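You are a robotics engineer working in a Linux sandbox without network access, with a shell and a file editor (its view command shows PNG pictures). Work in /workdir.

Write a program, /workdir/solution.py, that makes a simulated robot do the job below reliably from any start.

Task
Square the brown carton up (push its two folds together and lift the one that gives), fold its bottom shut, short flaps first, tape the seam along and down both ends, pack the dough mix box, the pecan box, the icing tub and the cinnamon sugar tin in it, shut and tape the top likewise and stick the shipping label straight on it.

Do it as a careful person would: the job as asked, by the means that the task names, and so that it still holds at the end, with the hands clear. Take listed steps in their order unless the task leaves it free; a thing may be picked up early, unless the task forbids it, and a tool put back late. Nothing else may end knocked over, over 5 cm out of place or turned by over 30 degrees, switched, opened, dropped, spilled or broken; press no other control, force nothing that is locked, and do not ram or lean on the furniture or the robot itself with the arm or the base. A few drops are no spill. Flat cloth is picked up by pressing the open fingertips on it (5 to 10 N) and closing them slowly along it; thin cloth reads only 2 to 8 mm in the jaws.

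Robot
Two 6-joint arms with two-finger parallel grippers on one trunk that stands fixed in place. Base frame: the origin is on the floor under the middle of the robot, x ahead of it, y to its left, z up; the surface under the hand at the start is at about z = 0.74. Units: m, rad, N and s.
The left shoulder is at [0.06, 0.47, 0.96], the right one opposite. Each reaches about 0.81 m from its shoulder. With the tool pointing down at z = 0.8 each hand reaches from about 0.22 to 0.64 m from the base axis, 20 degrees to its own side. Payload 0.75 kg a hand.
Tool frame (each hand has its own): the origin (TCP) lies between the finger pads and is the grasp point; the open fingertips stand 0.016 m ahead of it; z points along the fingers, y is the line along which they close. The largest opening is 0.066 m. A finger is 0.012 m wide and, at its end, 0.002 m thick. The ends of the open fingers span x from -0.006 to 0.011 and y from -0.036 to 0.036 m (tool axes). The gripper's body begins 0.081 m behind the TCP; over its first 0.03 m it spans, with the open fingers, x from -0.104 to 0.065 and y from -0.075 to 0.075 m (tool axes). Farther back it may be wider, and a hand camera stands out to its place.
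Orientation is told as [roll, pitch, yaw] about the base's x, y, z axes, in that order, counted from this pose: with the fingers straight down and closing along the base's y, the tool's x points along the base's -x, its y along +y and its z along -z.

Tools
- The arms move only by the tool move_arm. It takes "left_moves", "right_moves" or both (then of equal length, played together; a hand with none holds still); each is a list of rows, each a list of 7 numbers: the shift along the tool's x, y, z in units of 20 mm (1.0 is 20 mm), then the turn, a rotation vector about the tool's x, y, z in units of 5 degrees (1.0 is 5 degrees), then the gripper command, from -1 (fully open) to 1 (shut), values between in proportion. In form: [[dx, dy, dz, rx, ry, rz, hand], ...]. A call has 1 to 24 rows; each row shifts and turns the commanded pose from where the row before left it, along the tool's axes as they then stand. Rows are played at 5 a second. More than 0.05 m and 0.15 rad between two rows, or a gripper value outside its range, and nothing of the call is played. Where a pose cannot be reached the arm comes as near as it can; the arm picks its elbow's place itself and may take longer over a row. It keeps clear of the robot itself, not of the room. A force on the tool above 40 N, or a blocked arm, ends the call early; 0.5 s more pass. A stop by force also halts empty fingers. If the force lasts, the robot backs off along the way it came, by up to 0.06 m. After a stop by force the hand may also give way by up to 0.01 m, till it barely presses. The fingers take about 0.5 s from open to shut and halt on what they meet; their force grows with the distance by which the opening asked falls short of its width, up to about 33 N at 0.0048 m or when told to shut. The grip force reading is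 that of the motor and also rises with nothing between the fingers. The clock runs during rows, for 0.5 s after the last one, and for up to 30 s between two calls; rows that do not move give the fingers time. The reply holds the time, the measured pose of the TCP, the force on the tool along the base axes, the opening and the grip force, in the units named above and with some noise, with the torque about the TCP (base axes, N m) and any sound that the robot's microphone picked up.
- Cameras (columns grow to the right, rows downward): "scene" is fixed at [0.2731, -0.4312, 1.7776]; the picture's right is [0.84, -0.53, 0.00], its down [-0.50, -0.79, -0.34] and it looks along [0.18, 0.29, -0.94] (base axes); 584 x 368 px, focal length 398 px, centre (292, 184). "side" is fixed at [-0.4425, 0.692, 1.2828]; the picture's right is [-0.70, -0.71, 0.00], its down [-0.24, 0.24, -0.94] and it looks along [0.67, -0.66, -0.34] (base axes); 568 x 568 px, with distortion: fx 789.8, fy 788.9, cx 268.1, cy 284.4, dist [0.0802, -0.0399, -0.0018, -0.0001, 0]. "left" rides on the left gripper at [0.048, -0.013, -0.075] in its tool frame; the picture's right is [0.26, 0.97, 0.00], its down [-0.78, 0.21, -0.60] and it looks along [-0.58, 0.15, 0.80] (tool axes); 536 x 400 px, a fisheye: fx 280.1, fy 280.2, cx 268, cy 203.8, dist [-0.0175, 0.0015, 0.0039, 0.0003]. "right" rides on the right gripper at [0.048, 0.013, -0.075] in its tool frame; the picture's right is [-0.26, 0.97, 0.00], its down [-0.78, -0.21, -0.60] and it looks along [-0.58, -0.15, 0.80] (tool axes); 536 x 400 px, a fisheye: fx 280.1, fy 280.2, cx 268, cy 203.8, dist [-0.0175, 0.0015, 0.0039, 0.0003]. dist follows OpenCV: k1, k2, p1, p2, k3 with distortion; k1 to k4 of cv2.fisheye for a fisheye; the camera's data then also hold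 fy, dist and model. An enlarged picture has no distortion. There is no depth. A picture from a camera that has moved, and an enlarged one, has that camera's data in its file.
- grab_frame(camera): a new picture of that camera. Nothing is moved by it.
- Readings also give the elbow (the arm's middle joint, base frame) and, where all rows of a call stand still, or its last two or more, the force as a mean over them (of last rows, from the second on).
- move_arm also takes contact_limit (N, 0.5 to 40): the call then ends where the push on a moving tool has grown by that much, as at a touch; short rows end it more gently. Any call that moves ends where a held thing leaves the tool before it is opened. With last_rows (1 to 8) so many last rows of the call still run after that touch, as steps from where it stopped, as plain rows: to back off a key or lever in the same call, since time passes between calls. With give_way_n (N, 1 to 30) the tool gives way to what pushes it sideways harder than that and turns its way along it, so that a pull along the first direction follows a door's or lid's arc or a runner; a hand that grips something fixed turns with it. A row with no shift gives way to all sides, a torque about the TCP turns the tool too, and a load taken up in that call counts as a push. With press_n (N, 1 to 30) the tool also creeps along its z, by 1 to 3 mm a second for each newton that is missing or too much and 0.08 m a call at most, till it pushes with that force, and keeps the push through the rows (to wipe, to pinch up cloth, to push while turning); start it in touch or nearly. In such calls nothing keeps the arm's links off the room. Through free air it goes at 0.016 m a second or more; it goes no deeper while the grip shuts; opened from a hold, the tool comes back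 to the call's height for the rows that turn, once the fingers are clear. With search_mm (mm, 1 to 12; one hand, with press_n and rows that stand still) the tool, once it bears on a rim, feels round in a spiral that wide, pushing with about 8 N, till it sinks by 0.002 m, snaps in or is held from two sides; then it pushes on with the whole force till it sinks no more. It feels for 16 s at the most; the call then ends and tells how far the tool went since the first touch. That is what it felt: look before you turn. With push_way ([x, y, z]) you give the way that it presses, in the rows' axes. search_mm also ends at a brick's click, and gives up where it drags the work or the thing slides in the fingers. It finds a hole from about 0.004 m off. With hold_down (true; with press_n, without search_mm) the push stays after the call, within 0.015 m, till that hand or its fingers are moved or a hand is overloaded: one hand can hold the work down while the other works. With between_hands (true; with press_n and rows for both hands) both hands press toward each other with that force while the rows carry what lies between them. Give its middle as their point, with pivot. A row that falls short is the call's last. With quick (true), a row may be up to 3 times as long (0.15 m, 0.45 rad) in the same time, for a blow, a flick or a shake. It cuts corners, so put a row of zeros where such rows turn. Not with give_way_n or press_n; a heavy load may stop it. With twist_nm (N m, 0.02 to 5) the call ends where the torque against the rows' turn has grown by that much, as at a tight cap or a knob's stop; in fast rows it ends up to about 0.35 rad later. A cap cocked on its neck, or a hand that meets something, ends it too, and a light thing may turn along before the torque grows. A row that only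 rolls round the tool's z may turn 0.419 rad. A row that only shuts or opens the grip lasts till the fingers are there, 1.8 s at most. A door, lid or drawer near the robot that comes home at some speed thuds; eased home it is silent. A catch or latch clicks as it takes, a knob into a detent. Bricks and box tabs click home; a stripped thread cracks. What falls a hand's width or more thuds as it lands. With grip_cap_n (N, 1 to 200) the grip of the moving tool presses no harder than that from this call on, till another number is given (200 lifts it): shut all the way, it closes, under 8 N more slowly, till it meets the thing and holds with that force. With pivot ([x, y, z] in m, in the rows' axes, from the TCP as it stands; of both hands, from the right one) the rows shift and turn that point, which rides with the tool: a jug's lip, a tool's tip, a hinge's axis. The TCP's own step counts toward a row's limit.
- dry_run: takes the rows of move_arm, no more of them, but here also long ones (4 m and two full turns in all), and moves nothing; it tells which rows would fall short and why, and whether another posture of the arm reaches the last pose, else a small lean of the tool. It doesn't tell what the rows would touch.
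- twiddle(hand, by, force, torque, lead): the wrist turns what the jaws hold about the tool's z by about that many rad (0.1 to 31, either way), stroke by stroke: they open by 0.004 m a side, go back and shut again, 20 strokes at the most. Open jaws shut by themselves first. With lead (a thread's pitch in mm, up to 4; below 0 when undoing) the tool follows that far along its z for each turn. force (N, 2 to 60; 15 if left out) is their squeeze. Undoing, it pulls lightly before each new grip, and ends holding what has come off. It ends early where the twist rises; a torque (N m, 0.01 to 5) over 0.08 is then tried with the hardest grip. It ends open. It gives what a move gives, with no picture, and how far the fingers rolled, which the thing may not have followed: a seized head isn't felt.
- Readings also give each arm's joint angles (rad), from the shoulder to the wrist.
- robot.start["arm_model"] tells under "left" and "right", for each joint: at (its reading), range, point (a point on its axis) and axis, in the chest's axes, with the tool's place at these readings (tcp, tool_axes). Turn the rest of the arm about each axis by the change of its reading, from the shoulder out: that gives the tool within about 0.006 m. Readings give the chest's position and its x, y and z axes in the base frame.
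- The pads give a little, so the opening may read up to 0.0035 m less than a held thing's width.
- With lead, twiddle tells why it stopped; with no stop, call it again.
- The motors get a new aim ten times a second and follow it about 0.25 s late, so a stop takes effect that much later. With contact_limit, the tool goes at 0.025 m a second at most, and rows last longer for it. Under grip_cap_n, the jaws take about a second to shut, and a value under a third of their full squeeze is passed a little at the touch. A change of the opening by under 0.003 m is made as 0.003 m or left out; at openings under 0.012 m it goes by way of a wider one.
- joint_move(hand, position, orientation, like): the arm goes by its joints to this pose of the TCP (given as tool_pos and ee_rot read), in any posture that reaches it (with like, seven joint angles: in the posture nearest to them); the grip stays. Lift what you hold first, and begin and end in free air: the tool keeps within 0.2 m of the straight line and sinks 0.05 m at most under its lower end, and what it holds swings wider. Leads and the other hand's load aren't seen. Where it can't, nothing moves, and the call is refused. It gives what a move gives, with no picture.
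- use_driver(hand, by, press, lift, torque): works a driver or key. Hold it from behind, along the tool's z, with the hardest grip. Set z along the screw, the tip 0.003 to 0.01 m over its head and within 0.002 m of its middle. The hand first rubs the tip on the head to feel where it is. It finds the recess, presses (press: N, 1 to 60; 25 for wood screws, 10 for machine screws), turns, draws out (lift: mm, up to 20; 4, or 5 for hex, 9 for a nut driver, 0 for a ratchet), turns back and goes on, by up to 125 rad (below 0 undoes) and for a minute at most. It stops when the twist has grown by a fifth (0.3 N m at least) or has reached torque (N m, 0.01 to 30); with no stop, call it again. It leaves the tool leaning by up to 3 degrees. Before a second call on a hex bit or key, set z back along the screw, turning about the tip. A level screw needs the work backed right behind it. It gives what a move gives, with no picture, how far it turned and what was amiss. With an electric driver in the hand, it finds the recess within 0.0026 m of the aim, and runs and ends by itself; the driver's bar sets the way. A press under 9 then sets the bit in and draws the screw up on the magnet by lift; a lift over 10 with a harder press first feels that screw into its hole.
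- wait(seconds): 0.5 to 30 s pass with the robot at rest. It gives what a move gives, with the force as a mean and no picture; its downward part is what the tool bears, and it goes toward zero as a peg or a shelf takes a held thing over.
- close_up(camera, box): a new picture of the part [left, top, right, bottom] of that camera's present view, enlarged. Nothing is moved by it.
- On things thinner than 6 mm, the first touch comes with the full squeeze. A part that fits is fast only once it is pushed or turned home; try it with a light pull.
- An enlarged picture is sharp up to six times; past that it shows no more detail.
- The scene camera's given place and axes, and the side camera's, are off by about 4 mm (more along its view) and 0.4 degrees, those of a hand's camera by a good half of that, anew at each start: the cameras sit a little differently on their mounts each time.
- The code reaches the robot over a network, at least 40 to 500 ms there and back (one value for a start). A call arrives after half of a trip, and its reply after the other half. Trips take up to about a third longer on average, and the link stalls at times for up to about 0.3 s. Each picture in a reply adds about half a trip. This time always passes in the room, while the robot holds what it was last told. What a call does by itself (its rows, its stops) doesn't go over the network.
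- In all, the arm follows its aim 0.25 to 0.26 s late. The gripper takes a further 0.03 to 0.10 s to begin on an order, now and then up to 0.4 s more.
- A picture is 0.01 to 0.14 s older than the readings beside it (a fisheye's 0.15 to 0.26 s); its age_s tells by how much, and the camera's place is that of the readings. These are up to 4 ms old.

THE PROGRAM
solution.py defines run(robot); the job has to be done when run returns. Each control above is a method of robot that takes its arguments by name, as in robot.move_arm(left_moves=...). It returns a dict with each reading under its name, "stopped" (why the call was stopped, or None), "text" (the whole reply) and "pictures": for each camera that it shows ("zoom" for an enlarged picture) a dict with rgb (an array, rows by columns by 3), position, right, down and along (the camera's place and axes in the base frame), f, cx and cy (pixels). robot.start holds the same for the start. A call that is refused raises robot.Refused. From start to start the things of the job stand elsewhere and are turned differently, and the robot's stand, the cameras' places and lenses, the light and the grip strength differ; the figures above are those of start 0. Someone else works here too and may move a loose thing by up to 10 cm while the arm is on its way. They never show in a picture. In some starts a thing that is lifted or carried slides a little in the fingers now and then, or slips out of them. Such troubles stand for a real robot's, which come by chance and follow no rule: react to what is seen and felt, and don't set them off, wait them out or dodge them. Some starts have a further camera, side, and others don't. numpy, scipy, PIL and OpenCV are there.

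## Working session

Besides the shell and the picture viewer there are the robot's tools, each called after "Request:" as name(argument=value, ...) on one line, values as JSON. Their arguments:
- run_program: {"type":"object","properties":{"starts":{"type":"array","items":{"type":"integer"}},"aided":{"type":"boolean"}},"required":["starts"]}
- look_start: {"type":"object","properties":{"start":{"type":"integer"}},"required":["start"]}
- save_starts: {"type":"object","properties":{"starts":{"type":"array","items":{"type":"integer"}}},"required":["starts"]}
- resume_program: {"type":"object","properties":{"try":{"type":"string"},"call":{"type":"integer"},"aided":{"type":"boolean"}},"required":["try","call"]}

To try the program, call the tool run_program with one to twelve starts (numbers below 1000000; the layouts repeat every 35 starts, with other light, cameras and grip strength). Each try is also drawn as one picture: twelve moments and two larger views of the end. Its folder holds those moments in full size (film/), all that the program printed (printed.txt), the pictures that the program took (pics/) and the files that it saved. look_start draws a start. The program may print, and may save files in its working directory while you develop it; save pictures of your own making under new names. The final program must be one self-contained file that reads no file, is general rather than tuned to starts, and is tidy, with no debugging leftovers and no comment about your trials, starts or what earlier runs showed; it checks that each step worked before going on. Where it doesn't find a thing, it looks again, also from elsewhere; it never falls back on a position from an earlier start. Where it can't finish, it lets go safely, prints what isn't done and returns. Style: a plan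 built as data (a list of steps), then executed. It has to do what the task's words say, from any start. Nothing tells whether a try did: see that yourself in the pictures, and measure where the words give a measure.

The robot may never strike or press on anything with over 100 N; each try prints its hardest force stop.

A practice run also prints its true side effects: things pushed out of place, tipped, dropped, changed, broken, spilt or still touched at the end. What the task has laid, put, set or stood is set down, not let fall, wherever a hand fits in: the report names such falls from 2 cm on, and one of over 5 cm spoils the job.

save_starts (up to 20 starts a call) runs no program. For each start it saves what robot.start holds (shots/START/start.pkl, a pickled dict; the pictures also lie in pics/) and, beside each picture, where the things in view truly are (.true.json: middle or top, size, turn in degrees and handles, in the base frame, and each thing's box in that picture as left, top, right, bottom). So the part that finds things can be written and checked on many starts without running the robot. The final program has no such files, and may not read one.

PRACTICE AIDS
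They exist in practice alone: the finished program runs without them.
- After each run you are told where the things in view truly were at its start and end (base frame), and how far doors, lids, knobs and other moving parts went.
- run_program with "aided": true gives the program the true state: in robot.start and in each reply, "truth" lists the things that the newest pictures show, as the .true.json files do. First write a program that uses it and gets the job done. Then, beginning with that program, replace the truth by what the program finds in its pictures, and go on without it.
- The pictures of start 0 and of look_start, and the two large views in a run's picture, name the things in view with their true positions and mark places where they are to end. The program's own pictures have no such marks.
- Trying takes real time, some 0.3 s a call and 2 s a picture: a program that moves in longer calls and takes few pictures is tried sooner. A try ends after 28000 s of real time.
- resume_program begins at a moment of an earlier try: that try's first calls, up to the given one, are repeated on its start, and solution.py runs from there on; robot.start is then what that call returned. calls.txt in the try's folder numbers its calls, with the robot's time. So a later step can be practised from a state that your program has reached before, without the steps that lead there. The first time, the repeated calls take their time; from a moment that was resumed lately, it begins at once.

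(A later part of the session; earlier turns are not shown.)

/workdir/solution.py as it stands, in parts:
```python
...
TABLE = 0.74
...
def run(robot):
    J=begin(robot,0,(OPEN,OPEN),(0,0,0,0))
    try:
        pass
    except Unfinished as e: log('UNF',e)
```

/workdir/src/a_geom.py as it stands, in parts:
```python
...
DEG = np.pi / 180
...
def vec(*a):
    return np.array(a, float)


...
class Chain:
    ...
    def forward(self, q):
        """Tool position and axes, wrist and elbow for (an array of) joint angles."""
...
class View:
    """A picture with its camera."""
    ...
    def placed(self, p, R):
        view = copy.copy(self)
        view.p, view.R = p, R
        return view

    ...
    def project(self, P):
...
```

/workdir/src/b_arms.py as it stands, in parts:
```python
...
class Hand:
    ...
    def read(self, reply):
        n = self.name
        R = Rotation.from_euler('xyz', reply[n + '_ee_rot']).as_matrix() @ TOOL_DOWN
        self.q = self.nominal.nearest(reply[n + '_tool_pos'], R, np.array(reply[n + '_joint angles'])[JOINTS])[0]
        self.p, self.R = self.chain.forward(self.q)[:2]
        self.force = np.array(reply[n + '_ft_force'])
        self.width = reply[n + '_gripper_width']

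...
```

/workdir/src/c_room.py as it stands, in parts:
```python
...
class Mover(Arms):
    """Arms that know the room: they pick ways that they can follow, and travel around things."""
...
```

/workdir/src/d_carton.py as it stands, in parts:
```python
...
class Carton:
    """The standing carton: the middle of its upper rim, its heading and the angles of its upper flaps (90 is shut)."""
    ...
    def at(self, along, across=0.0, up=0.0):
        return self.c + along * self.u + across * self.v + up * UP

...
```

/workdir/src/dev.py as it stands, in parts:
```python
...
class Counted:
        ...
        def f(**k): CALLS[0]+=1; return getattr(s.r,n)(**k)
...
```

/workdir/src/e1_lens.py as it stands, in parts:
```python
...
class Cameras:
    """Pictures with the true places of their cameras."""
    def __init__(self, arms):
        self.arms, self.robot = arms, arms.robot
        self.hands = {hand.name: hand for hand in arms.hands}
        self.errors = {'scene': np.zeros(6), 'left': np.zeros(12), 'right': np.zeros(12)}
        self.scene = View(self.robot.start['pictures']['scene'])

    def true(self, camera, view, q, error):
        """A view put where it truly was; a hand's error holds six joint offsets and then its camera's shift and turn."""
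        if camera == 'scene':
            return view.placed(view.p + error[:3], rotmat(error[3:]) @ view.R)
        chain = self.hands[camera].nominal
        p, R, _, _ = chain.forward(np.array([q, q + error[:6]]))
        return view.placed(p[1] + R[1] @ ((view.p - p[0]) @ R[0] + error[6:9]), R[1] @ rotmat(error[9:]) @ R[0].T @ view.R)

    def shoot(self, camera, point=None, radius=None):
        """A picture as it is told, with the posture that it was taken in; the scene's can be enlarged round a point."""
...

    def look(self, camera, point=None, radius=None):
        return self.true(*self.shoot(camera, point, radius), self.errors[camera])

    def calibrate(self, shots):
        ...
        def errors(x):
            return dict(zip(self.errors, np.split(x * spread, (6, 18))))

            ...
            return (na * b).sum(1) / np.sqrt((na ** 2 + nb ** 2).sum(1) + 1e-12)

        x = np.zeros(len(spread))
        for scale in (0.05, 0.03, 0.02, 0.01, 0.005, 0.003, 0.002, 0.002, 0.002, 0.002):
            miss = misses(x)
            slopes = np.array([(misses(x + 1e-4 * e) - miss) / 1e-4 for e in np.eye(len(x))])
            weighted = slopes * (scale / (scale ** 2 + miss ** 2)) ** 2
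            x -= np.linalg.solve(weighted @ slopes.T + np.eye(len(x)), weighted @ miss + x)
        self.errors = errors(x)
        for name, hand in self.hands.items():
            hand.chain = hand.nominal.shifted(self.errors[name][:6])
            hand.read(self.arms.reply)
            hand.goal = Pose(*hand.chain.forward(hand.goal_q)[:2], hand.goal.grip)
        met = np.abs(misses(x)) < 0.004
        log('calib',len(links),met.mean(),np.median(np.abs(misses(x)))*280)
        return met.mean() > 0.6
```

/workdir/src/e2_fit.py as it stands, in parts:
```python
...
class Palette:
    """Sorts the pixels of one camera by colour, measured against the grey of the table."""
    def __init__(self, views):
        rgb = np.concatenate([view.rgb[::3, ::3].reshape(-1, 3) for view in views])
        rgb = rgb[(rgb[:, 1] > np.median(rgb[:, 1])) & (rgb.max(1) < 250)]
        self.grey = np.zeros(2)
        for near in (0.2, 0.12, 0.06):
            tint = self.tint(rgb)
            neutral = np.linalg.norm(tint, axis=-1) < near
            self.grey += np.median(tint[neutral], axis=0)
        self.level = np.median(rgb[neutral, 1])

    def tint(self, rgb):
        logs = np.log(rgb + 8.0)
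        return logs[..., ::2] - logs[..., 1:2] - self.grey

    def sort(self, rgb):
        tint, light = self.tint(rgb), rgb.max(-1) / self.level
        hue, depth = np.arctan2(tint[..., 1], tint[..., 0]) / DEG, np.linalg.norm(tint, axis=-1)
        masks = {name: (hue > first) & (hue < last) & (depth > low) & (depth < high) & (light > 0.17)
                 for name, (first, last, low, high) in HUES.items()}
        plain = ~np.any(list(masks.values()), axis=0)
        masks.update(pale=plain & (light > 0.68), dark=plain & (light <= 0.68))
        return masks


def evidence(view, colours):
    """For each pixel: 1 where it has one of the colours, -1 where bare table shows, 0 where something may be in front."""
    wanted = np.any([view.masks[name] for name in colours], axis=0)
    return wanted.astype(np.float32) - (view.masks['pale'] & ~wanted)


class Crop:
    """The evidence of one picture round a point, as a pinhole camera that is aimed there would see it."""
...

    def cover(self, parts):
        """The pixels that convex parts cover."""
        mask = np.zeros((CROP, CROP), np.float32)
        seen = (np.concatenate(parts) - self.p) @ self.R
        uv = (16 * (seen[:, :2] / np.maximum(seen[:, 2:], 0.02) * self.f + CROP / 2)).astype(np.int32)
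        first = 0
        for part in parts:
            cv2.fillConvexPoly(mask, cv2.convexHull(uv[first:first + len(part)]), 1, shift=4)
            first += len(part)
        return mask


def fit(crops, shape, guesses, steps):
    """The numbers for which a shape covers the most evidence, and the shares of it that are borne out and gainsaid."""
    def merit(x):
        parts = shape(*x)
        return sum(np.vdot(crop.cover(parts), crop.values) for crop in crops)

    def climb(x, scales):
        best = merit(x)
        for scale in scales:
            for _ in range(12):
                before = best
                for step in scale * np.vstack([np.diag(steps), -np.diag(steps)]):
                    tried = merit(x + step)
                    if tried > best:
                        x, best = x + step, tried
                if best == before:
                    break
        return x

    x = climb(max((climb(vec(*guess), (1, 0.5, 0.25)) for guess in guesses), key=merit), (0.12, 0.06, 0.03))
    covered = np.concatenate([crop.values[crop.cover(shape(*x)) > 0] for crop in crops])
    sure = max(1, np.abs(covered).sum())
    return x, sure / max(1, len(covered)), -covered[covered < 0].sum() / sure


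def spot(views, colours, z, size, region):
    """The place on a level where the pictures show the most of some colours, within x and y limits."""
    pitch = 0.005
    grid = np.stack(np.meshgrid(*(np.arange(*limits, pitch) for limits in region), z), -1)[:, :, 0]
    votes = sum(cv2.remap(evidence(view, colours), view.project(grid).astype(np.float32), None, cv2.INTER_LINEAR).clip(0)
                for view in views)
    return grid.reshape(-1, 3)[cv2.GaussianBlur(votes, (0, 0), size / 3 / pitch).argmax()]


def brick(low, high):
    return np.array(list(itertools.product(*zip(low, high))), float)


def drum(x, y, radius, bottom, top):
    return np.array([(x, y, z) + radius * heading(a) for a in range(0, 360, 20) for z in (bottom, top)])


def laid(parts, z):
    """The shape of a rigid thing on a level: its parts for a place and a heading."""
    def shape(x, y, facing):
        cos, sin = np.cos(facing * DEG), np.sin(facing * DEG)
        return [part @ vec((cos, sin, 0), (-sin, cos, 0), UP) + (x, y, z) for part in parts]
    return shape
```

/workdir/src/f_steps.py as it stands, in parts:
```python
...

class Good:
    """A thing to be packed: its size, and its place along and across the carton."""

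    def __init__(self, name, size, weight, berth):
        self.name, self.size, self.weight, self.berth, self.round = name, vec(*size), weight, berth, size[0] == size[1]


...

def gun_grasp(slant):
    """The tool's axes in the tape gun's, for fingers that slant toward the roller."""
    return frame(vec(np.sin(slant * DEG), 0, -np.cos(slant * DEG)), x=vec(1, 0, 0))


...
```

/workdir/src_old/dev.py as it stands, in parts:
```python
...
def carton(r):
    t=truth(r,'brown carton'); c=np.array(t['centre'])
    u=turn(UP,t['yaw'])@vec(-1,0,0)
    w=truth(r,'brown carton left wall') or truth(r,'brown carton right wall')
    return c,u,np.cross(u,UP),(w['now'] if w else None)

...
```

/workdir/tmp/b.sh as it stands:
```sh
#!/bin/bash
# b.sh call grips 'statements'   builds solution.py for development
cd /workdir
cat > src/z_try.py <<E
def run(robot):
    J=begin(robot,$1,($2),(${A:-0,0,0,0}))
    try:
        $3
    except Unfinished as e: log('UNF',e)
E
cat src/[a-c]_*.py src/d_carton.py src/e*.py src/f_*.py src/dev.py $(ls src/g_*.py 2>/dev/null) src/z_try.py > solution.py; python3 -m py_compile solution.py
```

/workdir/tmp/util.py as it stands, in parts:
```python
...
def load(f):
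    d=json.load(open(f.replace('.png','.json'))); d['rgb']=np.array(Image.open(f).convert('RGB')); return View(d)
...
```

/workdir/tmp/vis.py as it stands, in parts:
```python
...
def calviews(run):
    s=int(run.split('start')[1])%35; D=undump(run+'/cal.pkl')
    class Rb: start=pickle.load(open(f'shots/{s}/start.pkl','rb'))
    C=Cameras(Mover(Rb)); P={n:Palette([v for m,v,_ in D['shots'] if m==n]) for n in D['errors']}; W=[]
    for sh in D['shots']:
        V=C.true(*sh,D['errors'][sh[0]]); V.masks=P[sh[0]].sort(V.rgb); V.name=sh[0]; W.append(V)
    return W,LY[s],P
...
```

View /workdir/tmp/a.png

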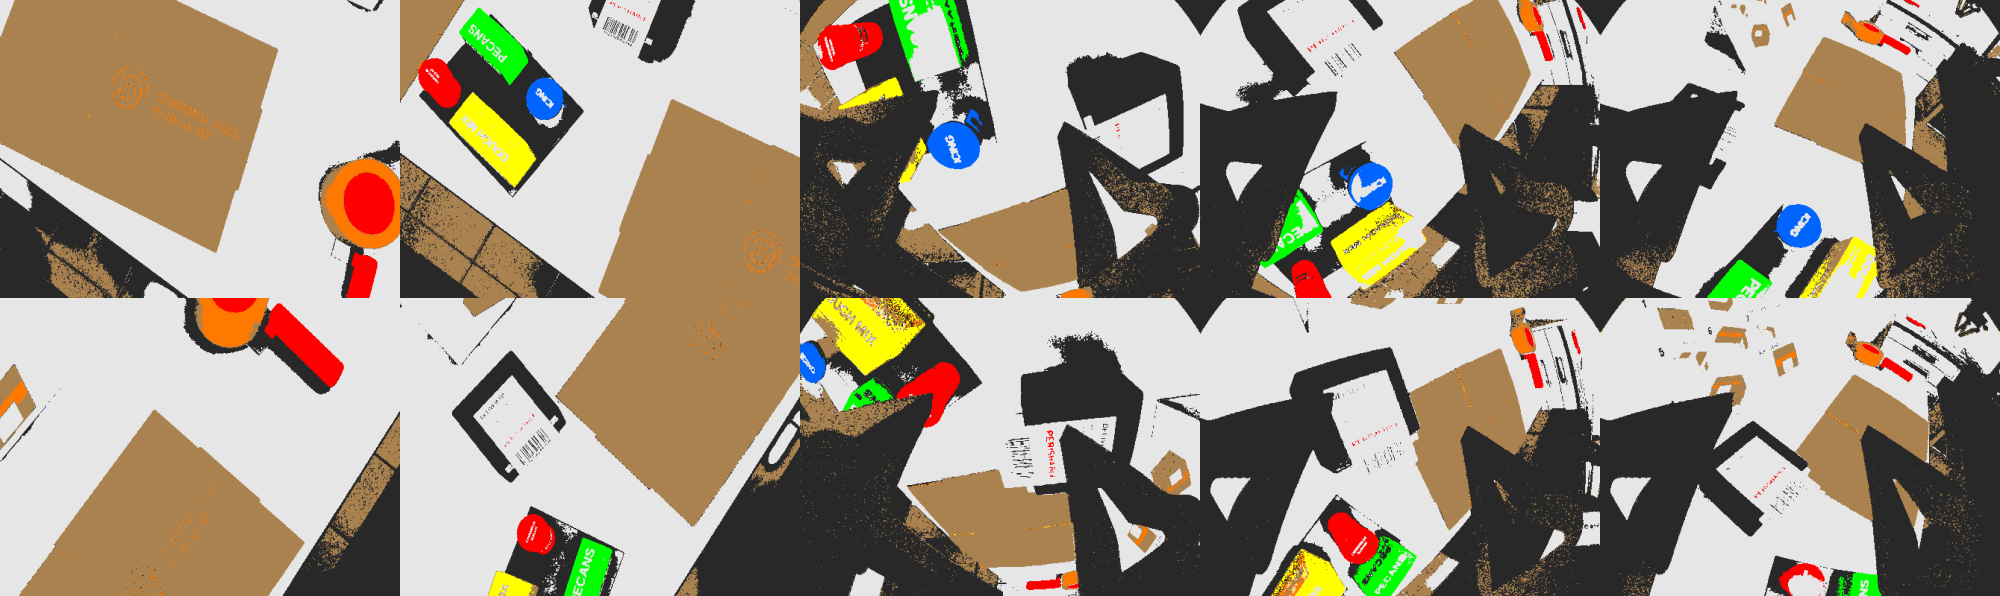

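```bash
cd /workdir && cat > tmp/t8.py <<'E'
exec(open('/workdir/tmp/vis.py').read())
o=[]
for s in range(35):
    S=pickle.load(open(f'shots/{s}/start.pkl','rb')); V=View(S['pictures']['scene']); H,W_=V.rgb.shape[:2]
    def m(P): 
        uv=V.project(vec(*P)); return int(min(uv[0],uv[1],W_-uv[0],H-uv[1])*np.linalg.norm(vec(*P)-V.p)/V.f[0]*100)
    o.append('%d %s %dx%d f%d box%d deck%d goods%d gun%d'%(s,np.round(V.p,2),W_,H,V.f[0],m((.42,-.18,.95)),m((.08,0,.86)),m((.4,.3,.8)),m((.48,-.55,.78))))
for k in range(0,35,2): print(' | '.join(o[k:k+2]))
W,T,P=calviews('runs/090_start16')
for k,pts in ((0,[(40,270),(100,100)]),(5,[(380,150),(310,50)])):
    V=W[k]; s=V.rgb.shape[1]/400
    print(V.rgb.shape,[np.round(V.rgb[int(y*V.rgb.shape[0]/298),int(x*s)].max()/P[V.name].level,2) for x,y in pts])
E
python3 tmp/t8.py
```

```text
0 [ 0.27 -0.43  1.78] 584x368 f397 box39 deck32 goods23 gun11 | 1 [ 0.08 -0.13  1.81] 584x368 f487 box27 deck10 goods27 gun19
2 [ 0.06 -0.25  2.1 ] 584x368 f505 box43 deck18 goods41 gun35 | 3 [ 0.27 -0.05  1.81] 584x368 f463 box24 deck10 goods25 gun8
4 [ 0.11 -0.01  2.11] 584x368 f505 box41 deck11 goods47 gun18 | 5 [ 0.21 -0.34  1.83] 584x368 f463 box27 deck26 goods24 gun-4
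6 [0.16 0.07 1.79] 584x368 f418 box29 deck14 goods41 gun14 | 7 [ 0.31 -0.39  1.78] 584x368 f420 box30 deck31 goods23 gun-3
8 [ 0.3  -0.33  1.84] 584x368 f472 box33 deck32 goods6 gun1 | 9 [ 0.37 -0.35  1.8 ] 584x368 f362 box33 deck41 goods31 gun0
10 [ 0.31 -0.39  1.78] 584x368 f412 box35 deck29 goods20 gun6 | 11 [ 0.23 -0.03  1.78] 584x368 f338 box34 deck22 goods49 gun33
12 [-0.05 -0.07  2.15] 584x368 f505 box41 deck17 goods48 gun36 | 13 [ 0.23 -0.39  1.75] 584x368 f402 box32 deck32 goods28 gun2
14 [ 0.57 -0.09  2.24] 584x368 f505 box44 deck22 goods48 gun39 | 15 [-0.02 -0.08  2.1 ] 584x368 f505 box35 deck17 goods36 gun38
16 [ 0.24 -0.16  1.86] 584x368 f440 box31 deck12 goods35 gun21 | 17 [0.25 0.16 1.78] 584x368 f317 box34 deck36 goods30 gun20
18 [ 0.08 -0.36  1.79] 584x368 f468 box35 deck22 goods25 gun16 | 19 [ 0.45 -0.39  1.74] 584x368 f353 box34 deck35 goods28 gun-1
20 [0.3  0.01 1.78] 584x368 f326 box39 deck23 goods21 gun24 | 21 [0.24 0.   1.84] 584x368 f436 box28 deck13 goods30 gun12
22 [ 0.1  -0.16  1.77] 584x368 f439 box34 deck10 goods36 gun21 | 23 [ 0.66 -0.19  1.8 ] 584x368 f305 box49 deck35 goods50 gun30
24 [0.2  0.23 1.82] 584x368 f302 box27 deck54 goods52 gun11 | 25 [ 0.51 -0.23  1.8 ] 584x368 f305 box41 deck38 goods48 gun16
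26 [ 0.42 -0.23  2.17] 584x368 f493 box33 deck40 goods21 gun-2 | 27 [ 0.33 -0.17  1.79] 584x368 f424 box17 deck17 goods30 gun-14
28 [ 0.72 -0.16  1.86] 584x368 f397 box39 deck27 goods50 gun26 | 29 [ 0.27 -0.14  1.81] 584x368 f505 box27 deck6 goods26 gun13
30 [0.21 0.14 2.  ] 584x368 f389 box50 deck17 goods16 gun39 | 31 [ 0.33 -0.31  1.79] 584x368 f383 box35 deck35 goods24 gun9
32 [0.27 0.04 1.81] 584x368 f313 box42 deck37 goods20 gun23 | 33 [ 0.22 -0.2   1.8 ] 584x368 f499 box27 deck11 goods23 gun11
34 [ 0.13 -0.48  2.11] 584x368 f505 box42 deck43 goods21 gun20
(368, 584, 3) [np.float64(0.28), np.float64(0.96)]
(400, 536, 3) [np.float64(0.39), np.float64(1.1)]
```

```bash
cd /workdir && cat > tmp/t8.py <<'E'
exec(open('/workdir/tmp/vis.py').read())
class Rb: start=pickle.load(open('shots/24/start.pkl','rb'))
A=Mover(Rb)
for h in A.hands:
    V0=View(Rb.start['pictures'][h.name]); rp=(V0.p-h.p)@h.R; rR=h.R.T@V0.R
    for q in [(0,-35,125,0,80,0),(30,-35,125,0,45,0),(40,-45,125,0,50,0),(45,-45,115,0,55,0),(20,-45,125,25,55,0),(55,-45,125,0,45,0),(30,-45,125,0,50,0)]:
        q=vec(*q)*DEG; p,R,w,e=h.chain.forward(q); V=V0.placed(p+R@rp,R@rR)
        print(h.name,np.round(q/DEG),'p',np.round(p,2),'w',np.round(w,2),'z',np.round(R[:,2],2),[np.round(V.project(vec(*P))).astype(int) for P in ((.42,-.18,.87),(.42,-.18,1.02),(.4,.2,.78),(.48,-.55,.77))])
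E
python3 tmp/t8.py
```

```text
left [  0. -35. 125.   0.  80.   0.] p [0.27 0.47 1.04] w [0.24 0.47 1.24] z [ 0.17  0.   -0.98] [array([-74, 118]), array([-127,  170]), array([77, 92]), array([-90, 109])]
left [ 30. -35. 125.   0.  45.   0.] p [0.34 0.31 1.1 ] w [0.21 0.38 1.24] z [ 0.61 -0.35 -0.71] [array([64, 64]), array([ 33, 136]), array([248, -51]), array([41, 75])]
left [ 40. -45. 125.   0.  50.   0.] p [0.27 0.29 1.14] w [0.16 0.39 1.27] z [ 0.59 -0.49 -0.64] [array([136,  57]), array([112, 122]), array([308, -46]), array([104,  69])]
left [ 45. -45. 115.   0.  55.   0.] p [0.25 0.28 1.2 ] w [0.14 0.39 1.32] z [ 0.58 -0.58 -0.57] [array([178,  21]), array([155,  81]), array([344, -78]), array([140,  40])]
left [ 20. -45. 125.  25.  55.   0.] p [0.28 0.31 1.14] w [0.18 0.43 1.27] z [ 0.53 -0.56 -0.63] [array([160,   0]), array([106,  46]), array([359, -10]), array([126,  -3])]
left [ 55. -45. 125.   0.  45.   0.] p [0.23 0.23 1.15] w [0.13 0.37 1.27] z [ 0.47 -0.67 -0.57] [array([228,  52]), array([209, 117]), array([399, -53]), array([187,  65])]
left [ 30. -45. 125.   0.  50.   0.] p [0.3  0.33 1.14] w [0.17 0.41 1.27] z [ 0.66 -0.38 -0.64] [array([81, 40]), array([ 53, 107]), array([255, -62]), array([54, 53])]
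right [  0. -35. 125.   0.  80.   0.] p [ 0.27 -0.47  1.04] w [ 0.24 -0.47  1.24] z [ 0.17  0.   -0.98] [array([500, 134]), array([568, 219]), array([585,  85]), array([243, 173])]
right [ 30. -35. 125.   0.  45.   0.] p [ 0.34 -0.31  1.1 ] w [ 0.21 -0.38  1.24] z [ 0.61  0.35 -0.71] [array([313,   2]), array([358, 113]), array([462,  26]), array([19,  3])]
right [ 40. -45. 125.   0.  50.   0.] p [ 0.27 -0.29  1.14] w [ 0.16 -0.39  1.27] z [ 0.59  0.49 -0.64] [array([242,   3]), array([265,  98]), array([395,  22]), array([-13,  -7])]
right [ 45. -45. 115.   0.  55.   0.] p [ 0.25 -0.28  1.2 ] w [ 0.14 -0.39  1.32] z [ 0.58  0.58 -0.57] [array([201, -35]), array([214,  43]), array([355,  -9]), array([-37, -42])]
right [ 20. -45. 125.  25.  55.   0.] p [ 0.28 -0.31  1.14] w [ 0.18 -0.43  1.27] z [ 0.53  0.56 -0.63] [array([214,  23]), array([282,  91]), array([353, -28]), array([-12, 128])]
right [ 55. -45. 125.   0.  45.   0.] p [ 0.23 -0.23  1.15] w [ 0.13 -0.37  1.27] z [ 0.47  0.67 -0.57] [array([140,  -2]), array([144,  95]), array([308,  18]), array([-102,  -24])]
right [ 30. -45. 125.   0.  50.   0.] p [ 0.3  -0.33  1.14] w [ 0.17 -0.41  1.27] z [ 0.66  0.38 -0.64] [array([302, -14]), array([339,  80]), array([446,   5]), array([ 32, -11])]
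```

```bash
cd /workdir && python3 - <<'E'
import re
p='src/e2_fit.py'; s=open(p).read()
s=s.replace('''        self.level = np.median(rgb[neutral, 1])
''','''        self.level = np.median(rgb[neutral, 1])
''')
s=s.replace('''    def sort(self, rgb):
        tint, light = self.tint(rgb), rgb.max(-1) / self.level
''','''    def sort(self, rgb):
        rgb = cv2.GaussianBlur(rgb.astype(np.float32), (0, 0), 0.7)
        tint, light = self.tint(rgb), rgb.max(-1) / self.level
''')
s=s.replace('''        masks.update(pale=plain & (light > 0.68), dark=plain & (light <= 0.68))
        return masks
''','''        masks.update(card=masks['card'] & (light > 0.42), pale=plain & (light > 0.68), black=plain & (light < 0.5))
        return masks
''')
s=s.replace('''    def cover(self, parts):
        """The pixels that convex parts cover."""
''','''    def cover(self, parts, signs=()):
        """The pixels that convex parts cover, each with the sign of the last part there (1 unless given)."""
''')
s=s.replace('''        for part in parts:
            cv2.fillConvexPoly(mask, cv2.convexHull(uv[first:first + len(part)]), 1, shift=4)
''','''        for part, sign in itertools.zip_longest(parts, signs, fillvalue=1):
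            cv2.fillConvexPoly(mask, cv2.convexHull(uv[first:first + len(part)]), sign, shift=4)
''')
s=s.replace("def fit(crops, shape, guesses, steps):","def fit(crops, shape, guesses, steps, signs=()):")
s=s.replace("np.vdot(crop.cover(parts), crop.values)","np.vdot(crop.cover(parts, signs), crop.values)")
s=s.replace('''    covered = np.concatenate([crop.values[crop.cover(shape(*x)) > 0] for crop in crops])
    sure = max(1, np.abs(covered).sum())
    return x, sure / max(1, len(covered)), -covered[covered < 0].sum() / sure
''','''    covers = [crop.cover(shape(*x), signs) for crop in crops]
    covered = np.concatenate([(crop.values * cover)[cover != 0] for crop, cover in zip(crops, covers)])
    sure = max(1, np.abs(covered).sum())
    return x, sure / max(1, len(covered)), -covered[covered < 0].sum() / sure
''')
s=s.replace('''view.project(grid).astype(np.float32), None, cv2.INTER_LINEAR).clip(0)
                for view in views)''','''view.project(grid).astype(np.float32), None, cv2.INTER_LINEAR).clip(-0.3)
                for view in views)''')
open(p,'w').write(s)

p='src/e1_lens.py'; s=open(p).read()
s=s.replace('''        self.scene = View(self.robot.start['pictures']['scene'])
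''','''        self.scene, self.palettes = View(self.robot.start['pictures']['scene']), {}
''')
s=s.replace('''    def look(self, camera, point=None, radius=None):
        return self.true(*self.shoot(camera, point, radius), self.errors[camera])
''','''    def develop(self, shot):
        """A picture with its true place and its pixels sorted by colour; those of the arms count as unknown."""
        camera = shot[0]
        view = self.true(*shot, self.errors[camera])
        view.masks = self.palettes[camera].sort(view.rgb)
        if camera != 'scene':
            view.masks['black'] &= ~self.palettes[camera].blind
        return view

    def look(self, camera, point=None, radius=None):
        return self.develop(self.shoot(camera, point, radius))
''')
s=s.replace('''        self.errors = errors(x)
''','''        self.errors = errors(x)
        self.palettes = {name: Palette([view for camera, view, _ in shots if camera == name]) for name in self.errors}
''')
open(p,'w').write(s)
p='src/e2_fit.py'; s=open(p).read()
s=s.replace('''        self.level = np.median(rgb[neutral, 1])
''','''        self.level = np.median(rgb[neutral, 1])
        brightest = np.max([view.rgb.max(-1) for view in views], axis=0)
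        self.blind = cv2.dilate((brightest < 0.6 * self.level).astype(np.uint8), np.ones((9, 9))) > 0
''')
open(p,'w').write(s)
E
cat > src/e3_eyes.py <<'E'


BOARD = TABLE + 0.005


class Thing:
    """A rigid thing: its size, the colours and convex parts that it is known by, and the headings that it may have."""

    def __init__(self, name, size, colours, parts=None, headings=(0,), signs=()):
        self.name, self.size, self.colours, self.headings, self.signs = name, vec(*size), colours, headings, signs
        self.parts = parts or [brick(self.size * (-0.5, -0.5, 0), self.size * (0.5, 0.5, 1))]


class Good(Thing):
    """A thing to be packed, with its weight and its place along and across the carton."""

    def __init__(self, name, size, colour, weight, berth, coloured_from=0.0):
        self.weight, self.berth, self.round = weight, berth, size[0] == size[1]
        parts = [drum(0, 0, size[0] / 2, coloured_from, size[2])] if self.round else None
        super().__init__(name, size, (colour,), parts, (0,) if self.round else (-60, 0, 60))


GOODS = (Good('dough mix box', (0.11, 0.052, 0.068), 'yellow', 2, (-0.045, -0.037)),
         Good('pecan box', (0.09, 0.046, 0.052), 'green', 1, (0.05, 0.04)),
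         Good('icing tub', (0.054, 0.054, 0.058), 'blue', 1, (0.058, -0.037), coloured_from=0.05),
         Good('cinnamon sugar tin', (0.046, 0.046, 0.07), 'red', 1, (-0.055, 0.04)))
FLAT = Thing('flat carton', (0.281, 0.414, 0.012), ('card',), [brick((-0.1405, -0.207, 0.003), (0.1405, 0.207, 0.012))], (-25, 0, 25))
FEEDER = Thing('label feeder', (0.118, 0.12, 0.075), ('black',),
               [brick((-0.059, -0.06, 0), (0.059, 0.06, 0.075)), brick((-0.083, -0.038, 0.075), (0.031, 0.038, 0.075))],
               (-30, 0, 30), (1, -1))
GUN = Thing('tape gun', (0.31, 0.13, 0.058), ('orange', 'red'),
            [drum(0.0365, 0.008, 0.055, 0.004, 0.054), brick((-0.153, -0.027, 0.012), (-0.021, -0.007, 0.046))], (-30, 0, 30))


def locate(thing, views, level, region):
    """The foot and the heading of a thing on a level within x and y limits, or None where the pictures don't show it."""
    rough = spot(views, thing.colours, level + 0.8 * thing.size[2], thing.size[:2].min(), region)
    reach = np.linalg.norm(thing.size)
    crops = [Crop(view, evidence(view, thing.colours), rough, 0.8 * reach) for view in views]
    steps = (0.08 * reach, 0.08 * reach, 10 * (len(thing.headings) > 1))
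    x, seen, gainsaid = fit(crops, laid(thing.parts, level), [(*rough[:2], a) for a in thing.headings], steps, thing.signs)
    log('  ', thing.name, x, '%.2f %.2f' % (seen, gainsaid))
    return (vec(*x[:2], level), x[2]) if seen > 0.1 and gainsaid < 0.4 else None
E
cat > tmp/vis.py <<'E'
import os,pickle,sys,time,json,glob
os.chdir('/workdir/tmp'); exec(open('../solution.py').read()); os.chdir('/workdir')
from PIL import Image
def log(*a): 
    if os.environ.get('V'): print(*a)
def undump(f): return unplain(pickle.load(open(f,'rb')))
LY=pickle.load(open('tmp/layouts.pkl','rb'))
def calviews(run):
    s=int(run.split('start')[1])%35; D=undump(run+'/cal.pkl')
    class Rb: start=pickle.load(open(f'shots/{s}/start.pkl','rb'))
    C=Cameras(Mover(Rb)); C.errors=D['errors']; C.palettes={n:Palette([v for m,v,_ in D['shots'] if m==n]) for n in D['errors']}
    W=[C.develop(sh) for sh in D['shots']]
    return W,LY[s],C
COL=dict(card=(170,130,80),orange=(255,120,0),yellow=(255,255,0),red=(255,0,0),green=(0,255,0),blue=(0,100,255),pale=(230,230,230),black=(0,0,0))
def paint(V):
    o=np.zeros_like(V.rgb)+90
    for n,m in V.masks.items(): o[m]=COL[n]
    return o
def outline(V,parts,im=None,col=(255,0,255)):
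    o=V.rgb.copy() if im is None else im
    for P in parts:
        P=np.array(P); c=((P-V.p)@V.R); 
        if c[:,2].min()<0.02: continue
        H=cv2.convexHull((c[:,:2]/c[:,2:]).astype(np.float32),returnPoints=False)[:,0]
        pts=np.concatenate([np.linspace(P[a],P[b],8) for a,b in zip(H,np.roll(H,-1))])
        cv2.polylines(o,[(V.project(pts)*16).astype(np.int32)],True,col,1,cv2.LINE_AA,4)
    return o
def overlay(c,parts):
    o=np.dstack([(c.values*100+128).astype(np.uint8)]*3); m=c.cover(parts).astype(np.uint8); o[(m-cv2.erode(m,np.ones((3,3))))>0]=(255,0,0); return o
def save(ims,cols,f='tmp/a.png',size=None):
    size=size or ims[0].shape[1::-1]; ims=[cv2.resize(i,size,interpolation=cv2.INTER_AREA) for i in ims]; ims+=[ims[0]*0]*(-len(ims)%cols)
    Image.fromarray(np.vstack([np.hstack(ims[k:k+cols]) for k in range(0,len(ims),cols)])).save(f)
E
python3 - <<'E'
p='/workdir/src/f_steps.py'; s=open(p).read()
a=s.index('class Good:'); b=s.index('def gun_grasp')
s=s[:a]+s[b:]; open(p,'w').write(s)
p='/workdir/src/dev.py'; s=open(p).read()
s+='''def unplain(o):
    if isinstance(o,dict) and 'VIEW' in o: V=View.__new__(View); vars(V).update(o); return V
    if isinstance(o,list): return [unplain(x) for x in o]
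    if isinstance(o,dict): return {a:unplain(b) for a,b in o.items()}
    return o
'''
open(p,'w').write(s)
E
tmp/b.sh 0 'OPEN,OPEN' 'pass'
cat > tmp/t8.py <<'E'
exec(open('/workdir/tmp/vis.py').read())
ims=[]
for r in ('runs/090_start16','runs/090_start24'):
    W,T,C=calviews(r); T={t['name']:t for t in T} if isinstance(T,list) else T
    parts=[]
    for th,lev,reg in [(FLAT,TABLE,((.25,.65),(-.5,.05))),(FEEDER,TABLE,((.45,.75),(-.1,.4))),(GUN,TABLE,((.3,.7),(-.85,-.3)))]+[(g,BOARD,((.2,.6),(-.1,.48))) for g in GOODS]:
        t=time.time(); f=locate(th,W,lev,reg); tr=T.get(th.name)
        print(th.name,f,tr and (tr['centre'],tr['yaw']),'%.1fs'%(time.time()-t))
        if f: parts+=laid(th.parts,lev)(*f[0][:2],f[1])
    ims+=[outline(W[k],parts) for k in (0,1,5)]
save(ims,3,size=(584,400))
E
V=1 python3 tmp/t8.py
```

```text
   flat carton [ 0.45   -0.1615  8.7   ] 0.75 0.03
flat carton (array([ 0.45  , -0.1615,  0.74  ]), np.float64(8.7)) None 0.1s
   label feeder [0.6353 0.1687 7.6   ] 0.55 0.11
label feeder (array([0.6353, 0.1687, 0.74  ]), np.float64(7.6000000000000005)) ([0.629, 0.171, 0.777], -82.0) 0.1s
   tape gun [ 0.472  -0.5476  6.9   ] 0.19 0.07
tape gun (array([ 0.472 , -0.5476,  0.74  ]), np.float64(6.9)) None 0.1s
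   dough mix box [  0.3629   0.2556 -97.8   ] 0.59 0.14
dough mix box (array([0.3629, 0.2556, 0.745 ]), np.float64(-97.8)) ([0.353, 0.255, 0.779], 83.0) 0.1s
   pecan box [  0.47    0.331 -97.5  ] 0.43 0.26
pecan box (array([0.47 , 0.331, 0.745]), np.float64(-97.5)) ([0.46, 0.332, 0.771], 83.0) 0.1s
   icing tub [0.4448 0.214  0.    ] 0.76 0.18
icing tub (array([0.4448, 0.214 , 0.745 ]), np.float64(0.0)) ([0.437, 0.214, 0.774], 80.0) 0.1s
   cinnamon sugar tin [0.3822 0.3679 0.    ] 0.39 0.14
cinnamon sugar tin (array([0.3822, 0.3679, 0.745 ]), np.float64(0.0)) ([0.373, 0.368, 0.78], 80.0) 0.1s
   flat carton [ 0.3826 -0.0962 -1.    ] 0.73 0.05
flat carton (array([ 0.3826, -0.0962,  0.74  ]), np.float64(-0.9999999999999998)) None 0.1s
   label feeder [ 0.5539  0.1707 -9.4   ] 0.61 0.08
label feeder (array([0.5539, 0.1707, 0.74  ]), np.float64(-9.4)) None 0.1s
   tape gun [ 0.4766 -0.4916 -6.2   ] 0.23 0.06
tape gun (array([ 0.4766, -0.4916,  0.74  ]), np.float64(-6.199999999999999)) None 0.1s
   dough mix box [  0.3987   0.3774 -74.7   ] 0.28 0.06
dough mix box (array([0.3987, 0.3774, 0.745 ]), np.float64(-74.7)) ([0.395, 0.377, 0.779], -72.0) 0.1s
   pecan box [  0.3337   0.261  -71.2   ] 0.55 0.09
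pecan box (array([0.3337, 0.261 , 0.745 ]), np.float64(-71.2)) ([0.33, 0.262, 0.771], -72.0) 0.1s
   icing tub [0.3045 0.3759 0.    ] 0.27 0.19
icing tub (array([0.3045, 0.3759, 0.745 ]), np.float64(0.0)) ([0.302, 0.378, 0.774], -75.0) 0.1s
   cinnamon sugar tin [0.4262 0.2653 0.    ] 0.65 0.06
cinnamon sugar tin (array([0.4262, 0.2653, 0.745 ]), np.float64(0.0)) ([0.424, 0.265, 0.78], -75.0) 0.1s
```

View /workdir/tmp/a.png

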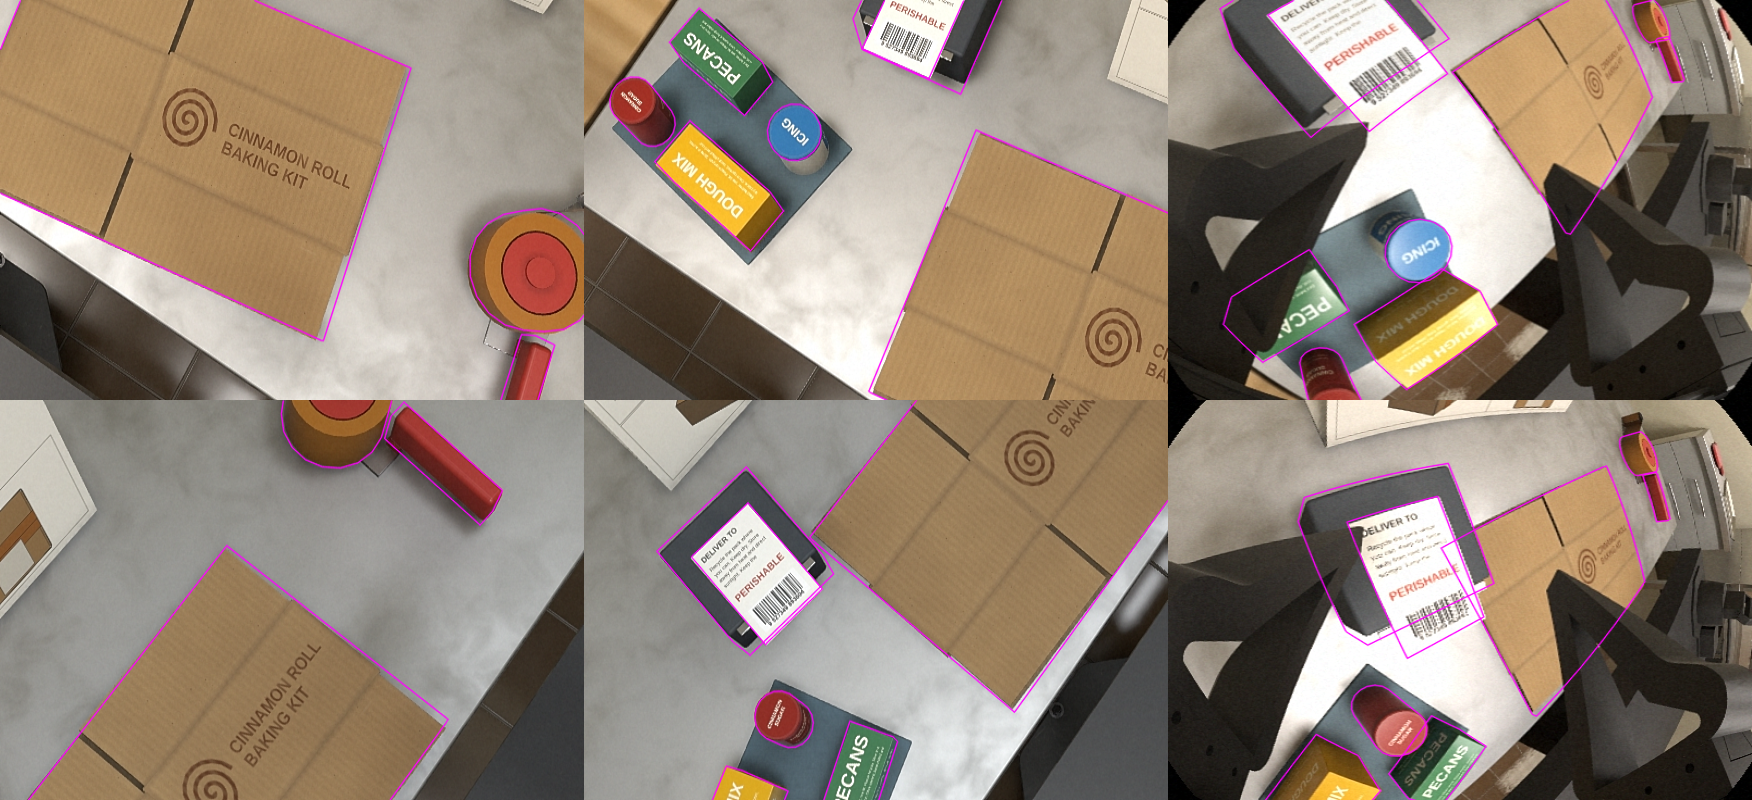

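```bash
cd /workdir && cat > tmp/t8.py <<'E'
exec(open('/workdir/tmp/vis.py').read())
ims=[]
for s in range(35):
    S=pickle.load(open(f'shots/{s}/start.pkl','rb')); V=View(S['pictures']['scene'])
    ys,xs=np.meshgrid(np.arange(0.5,-0.75,-0.004),np.arange(0.85,0.15,-0.004))
    uv=V.project(np.dstack([xs,ys,xs*0+0.75])).astype(np.float32); im=cv2.remap(V.rgb,uv,None,cv2.INTER_LINEAR)
    px=lambda P:(int((0.5-P[1])/0.004),int((0.85-P[0])/0.004))
    B=Carton((0.39,-0.175,0.8),46); cv2.polylines(im,[np.array([px(B.at(a*.122,b*.087)) for a,b in ((1,1),(1,-1),(-1,-1),(-1,1))])],True,(0,0,255),1)
    cv2.line(im,px((0.65,0.5)),px((0.65,-0.75)),(255,0,0),1); cv2.putText(im,str(s),(3,18),0,0.7,(255,0,255),2); ims.append(im)
save(ims,6)
E
python3 tmp/t8.py
```

```text
(no output)
```

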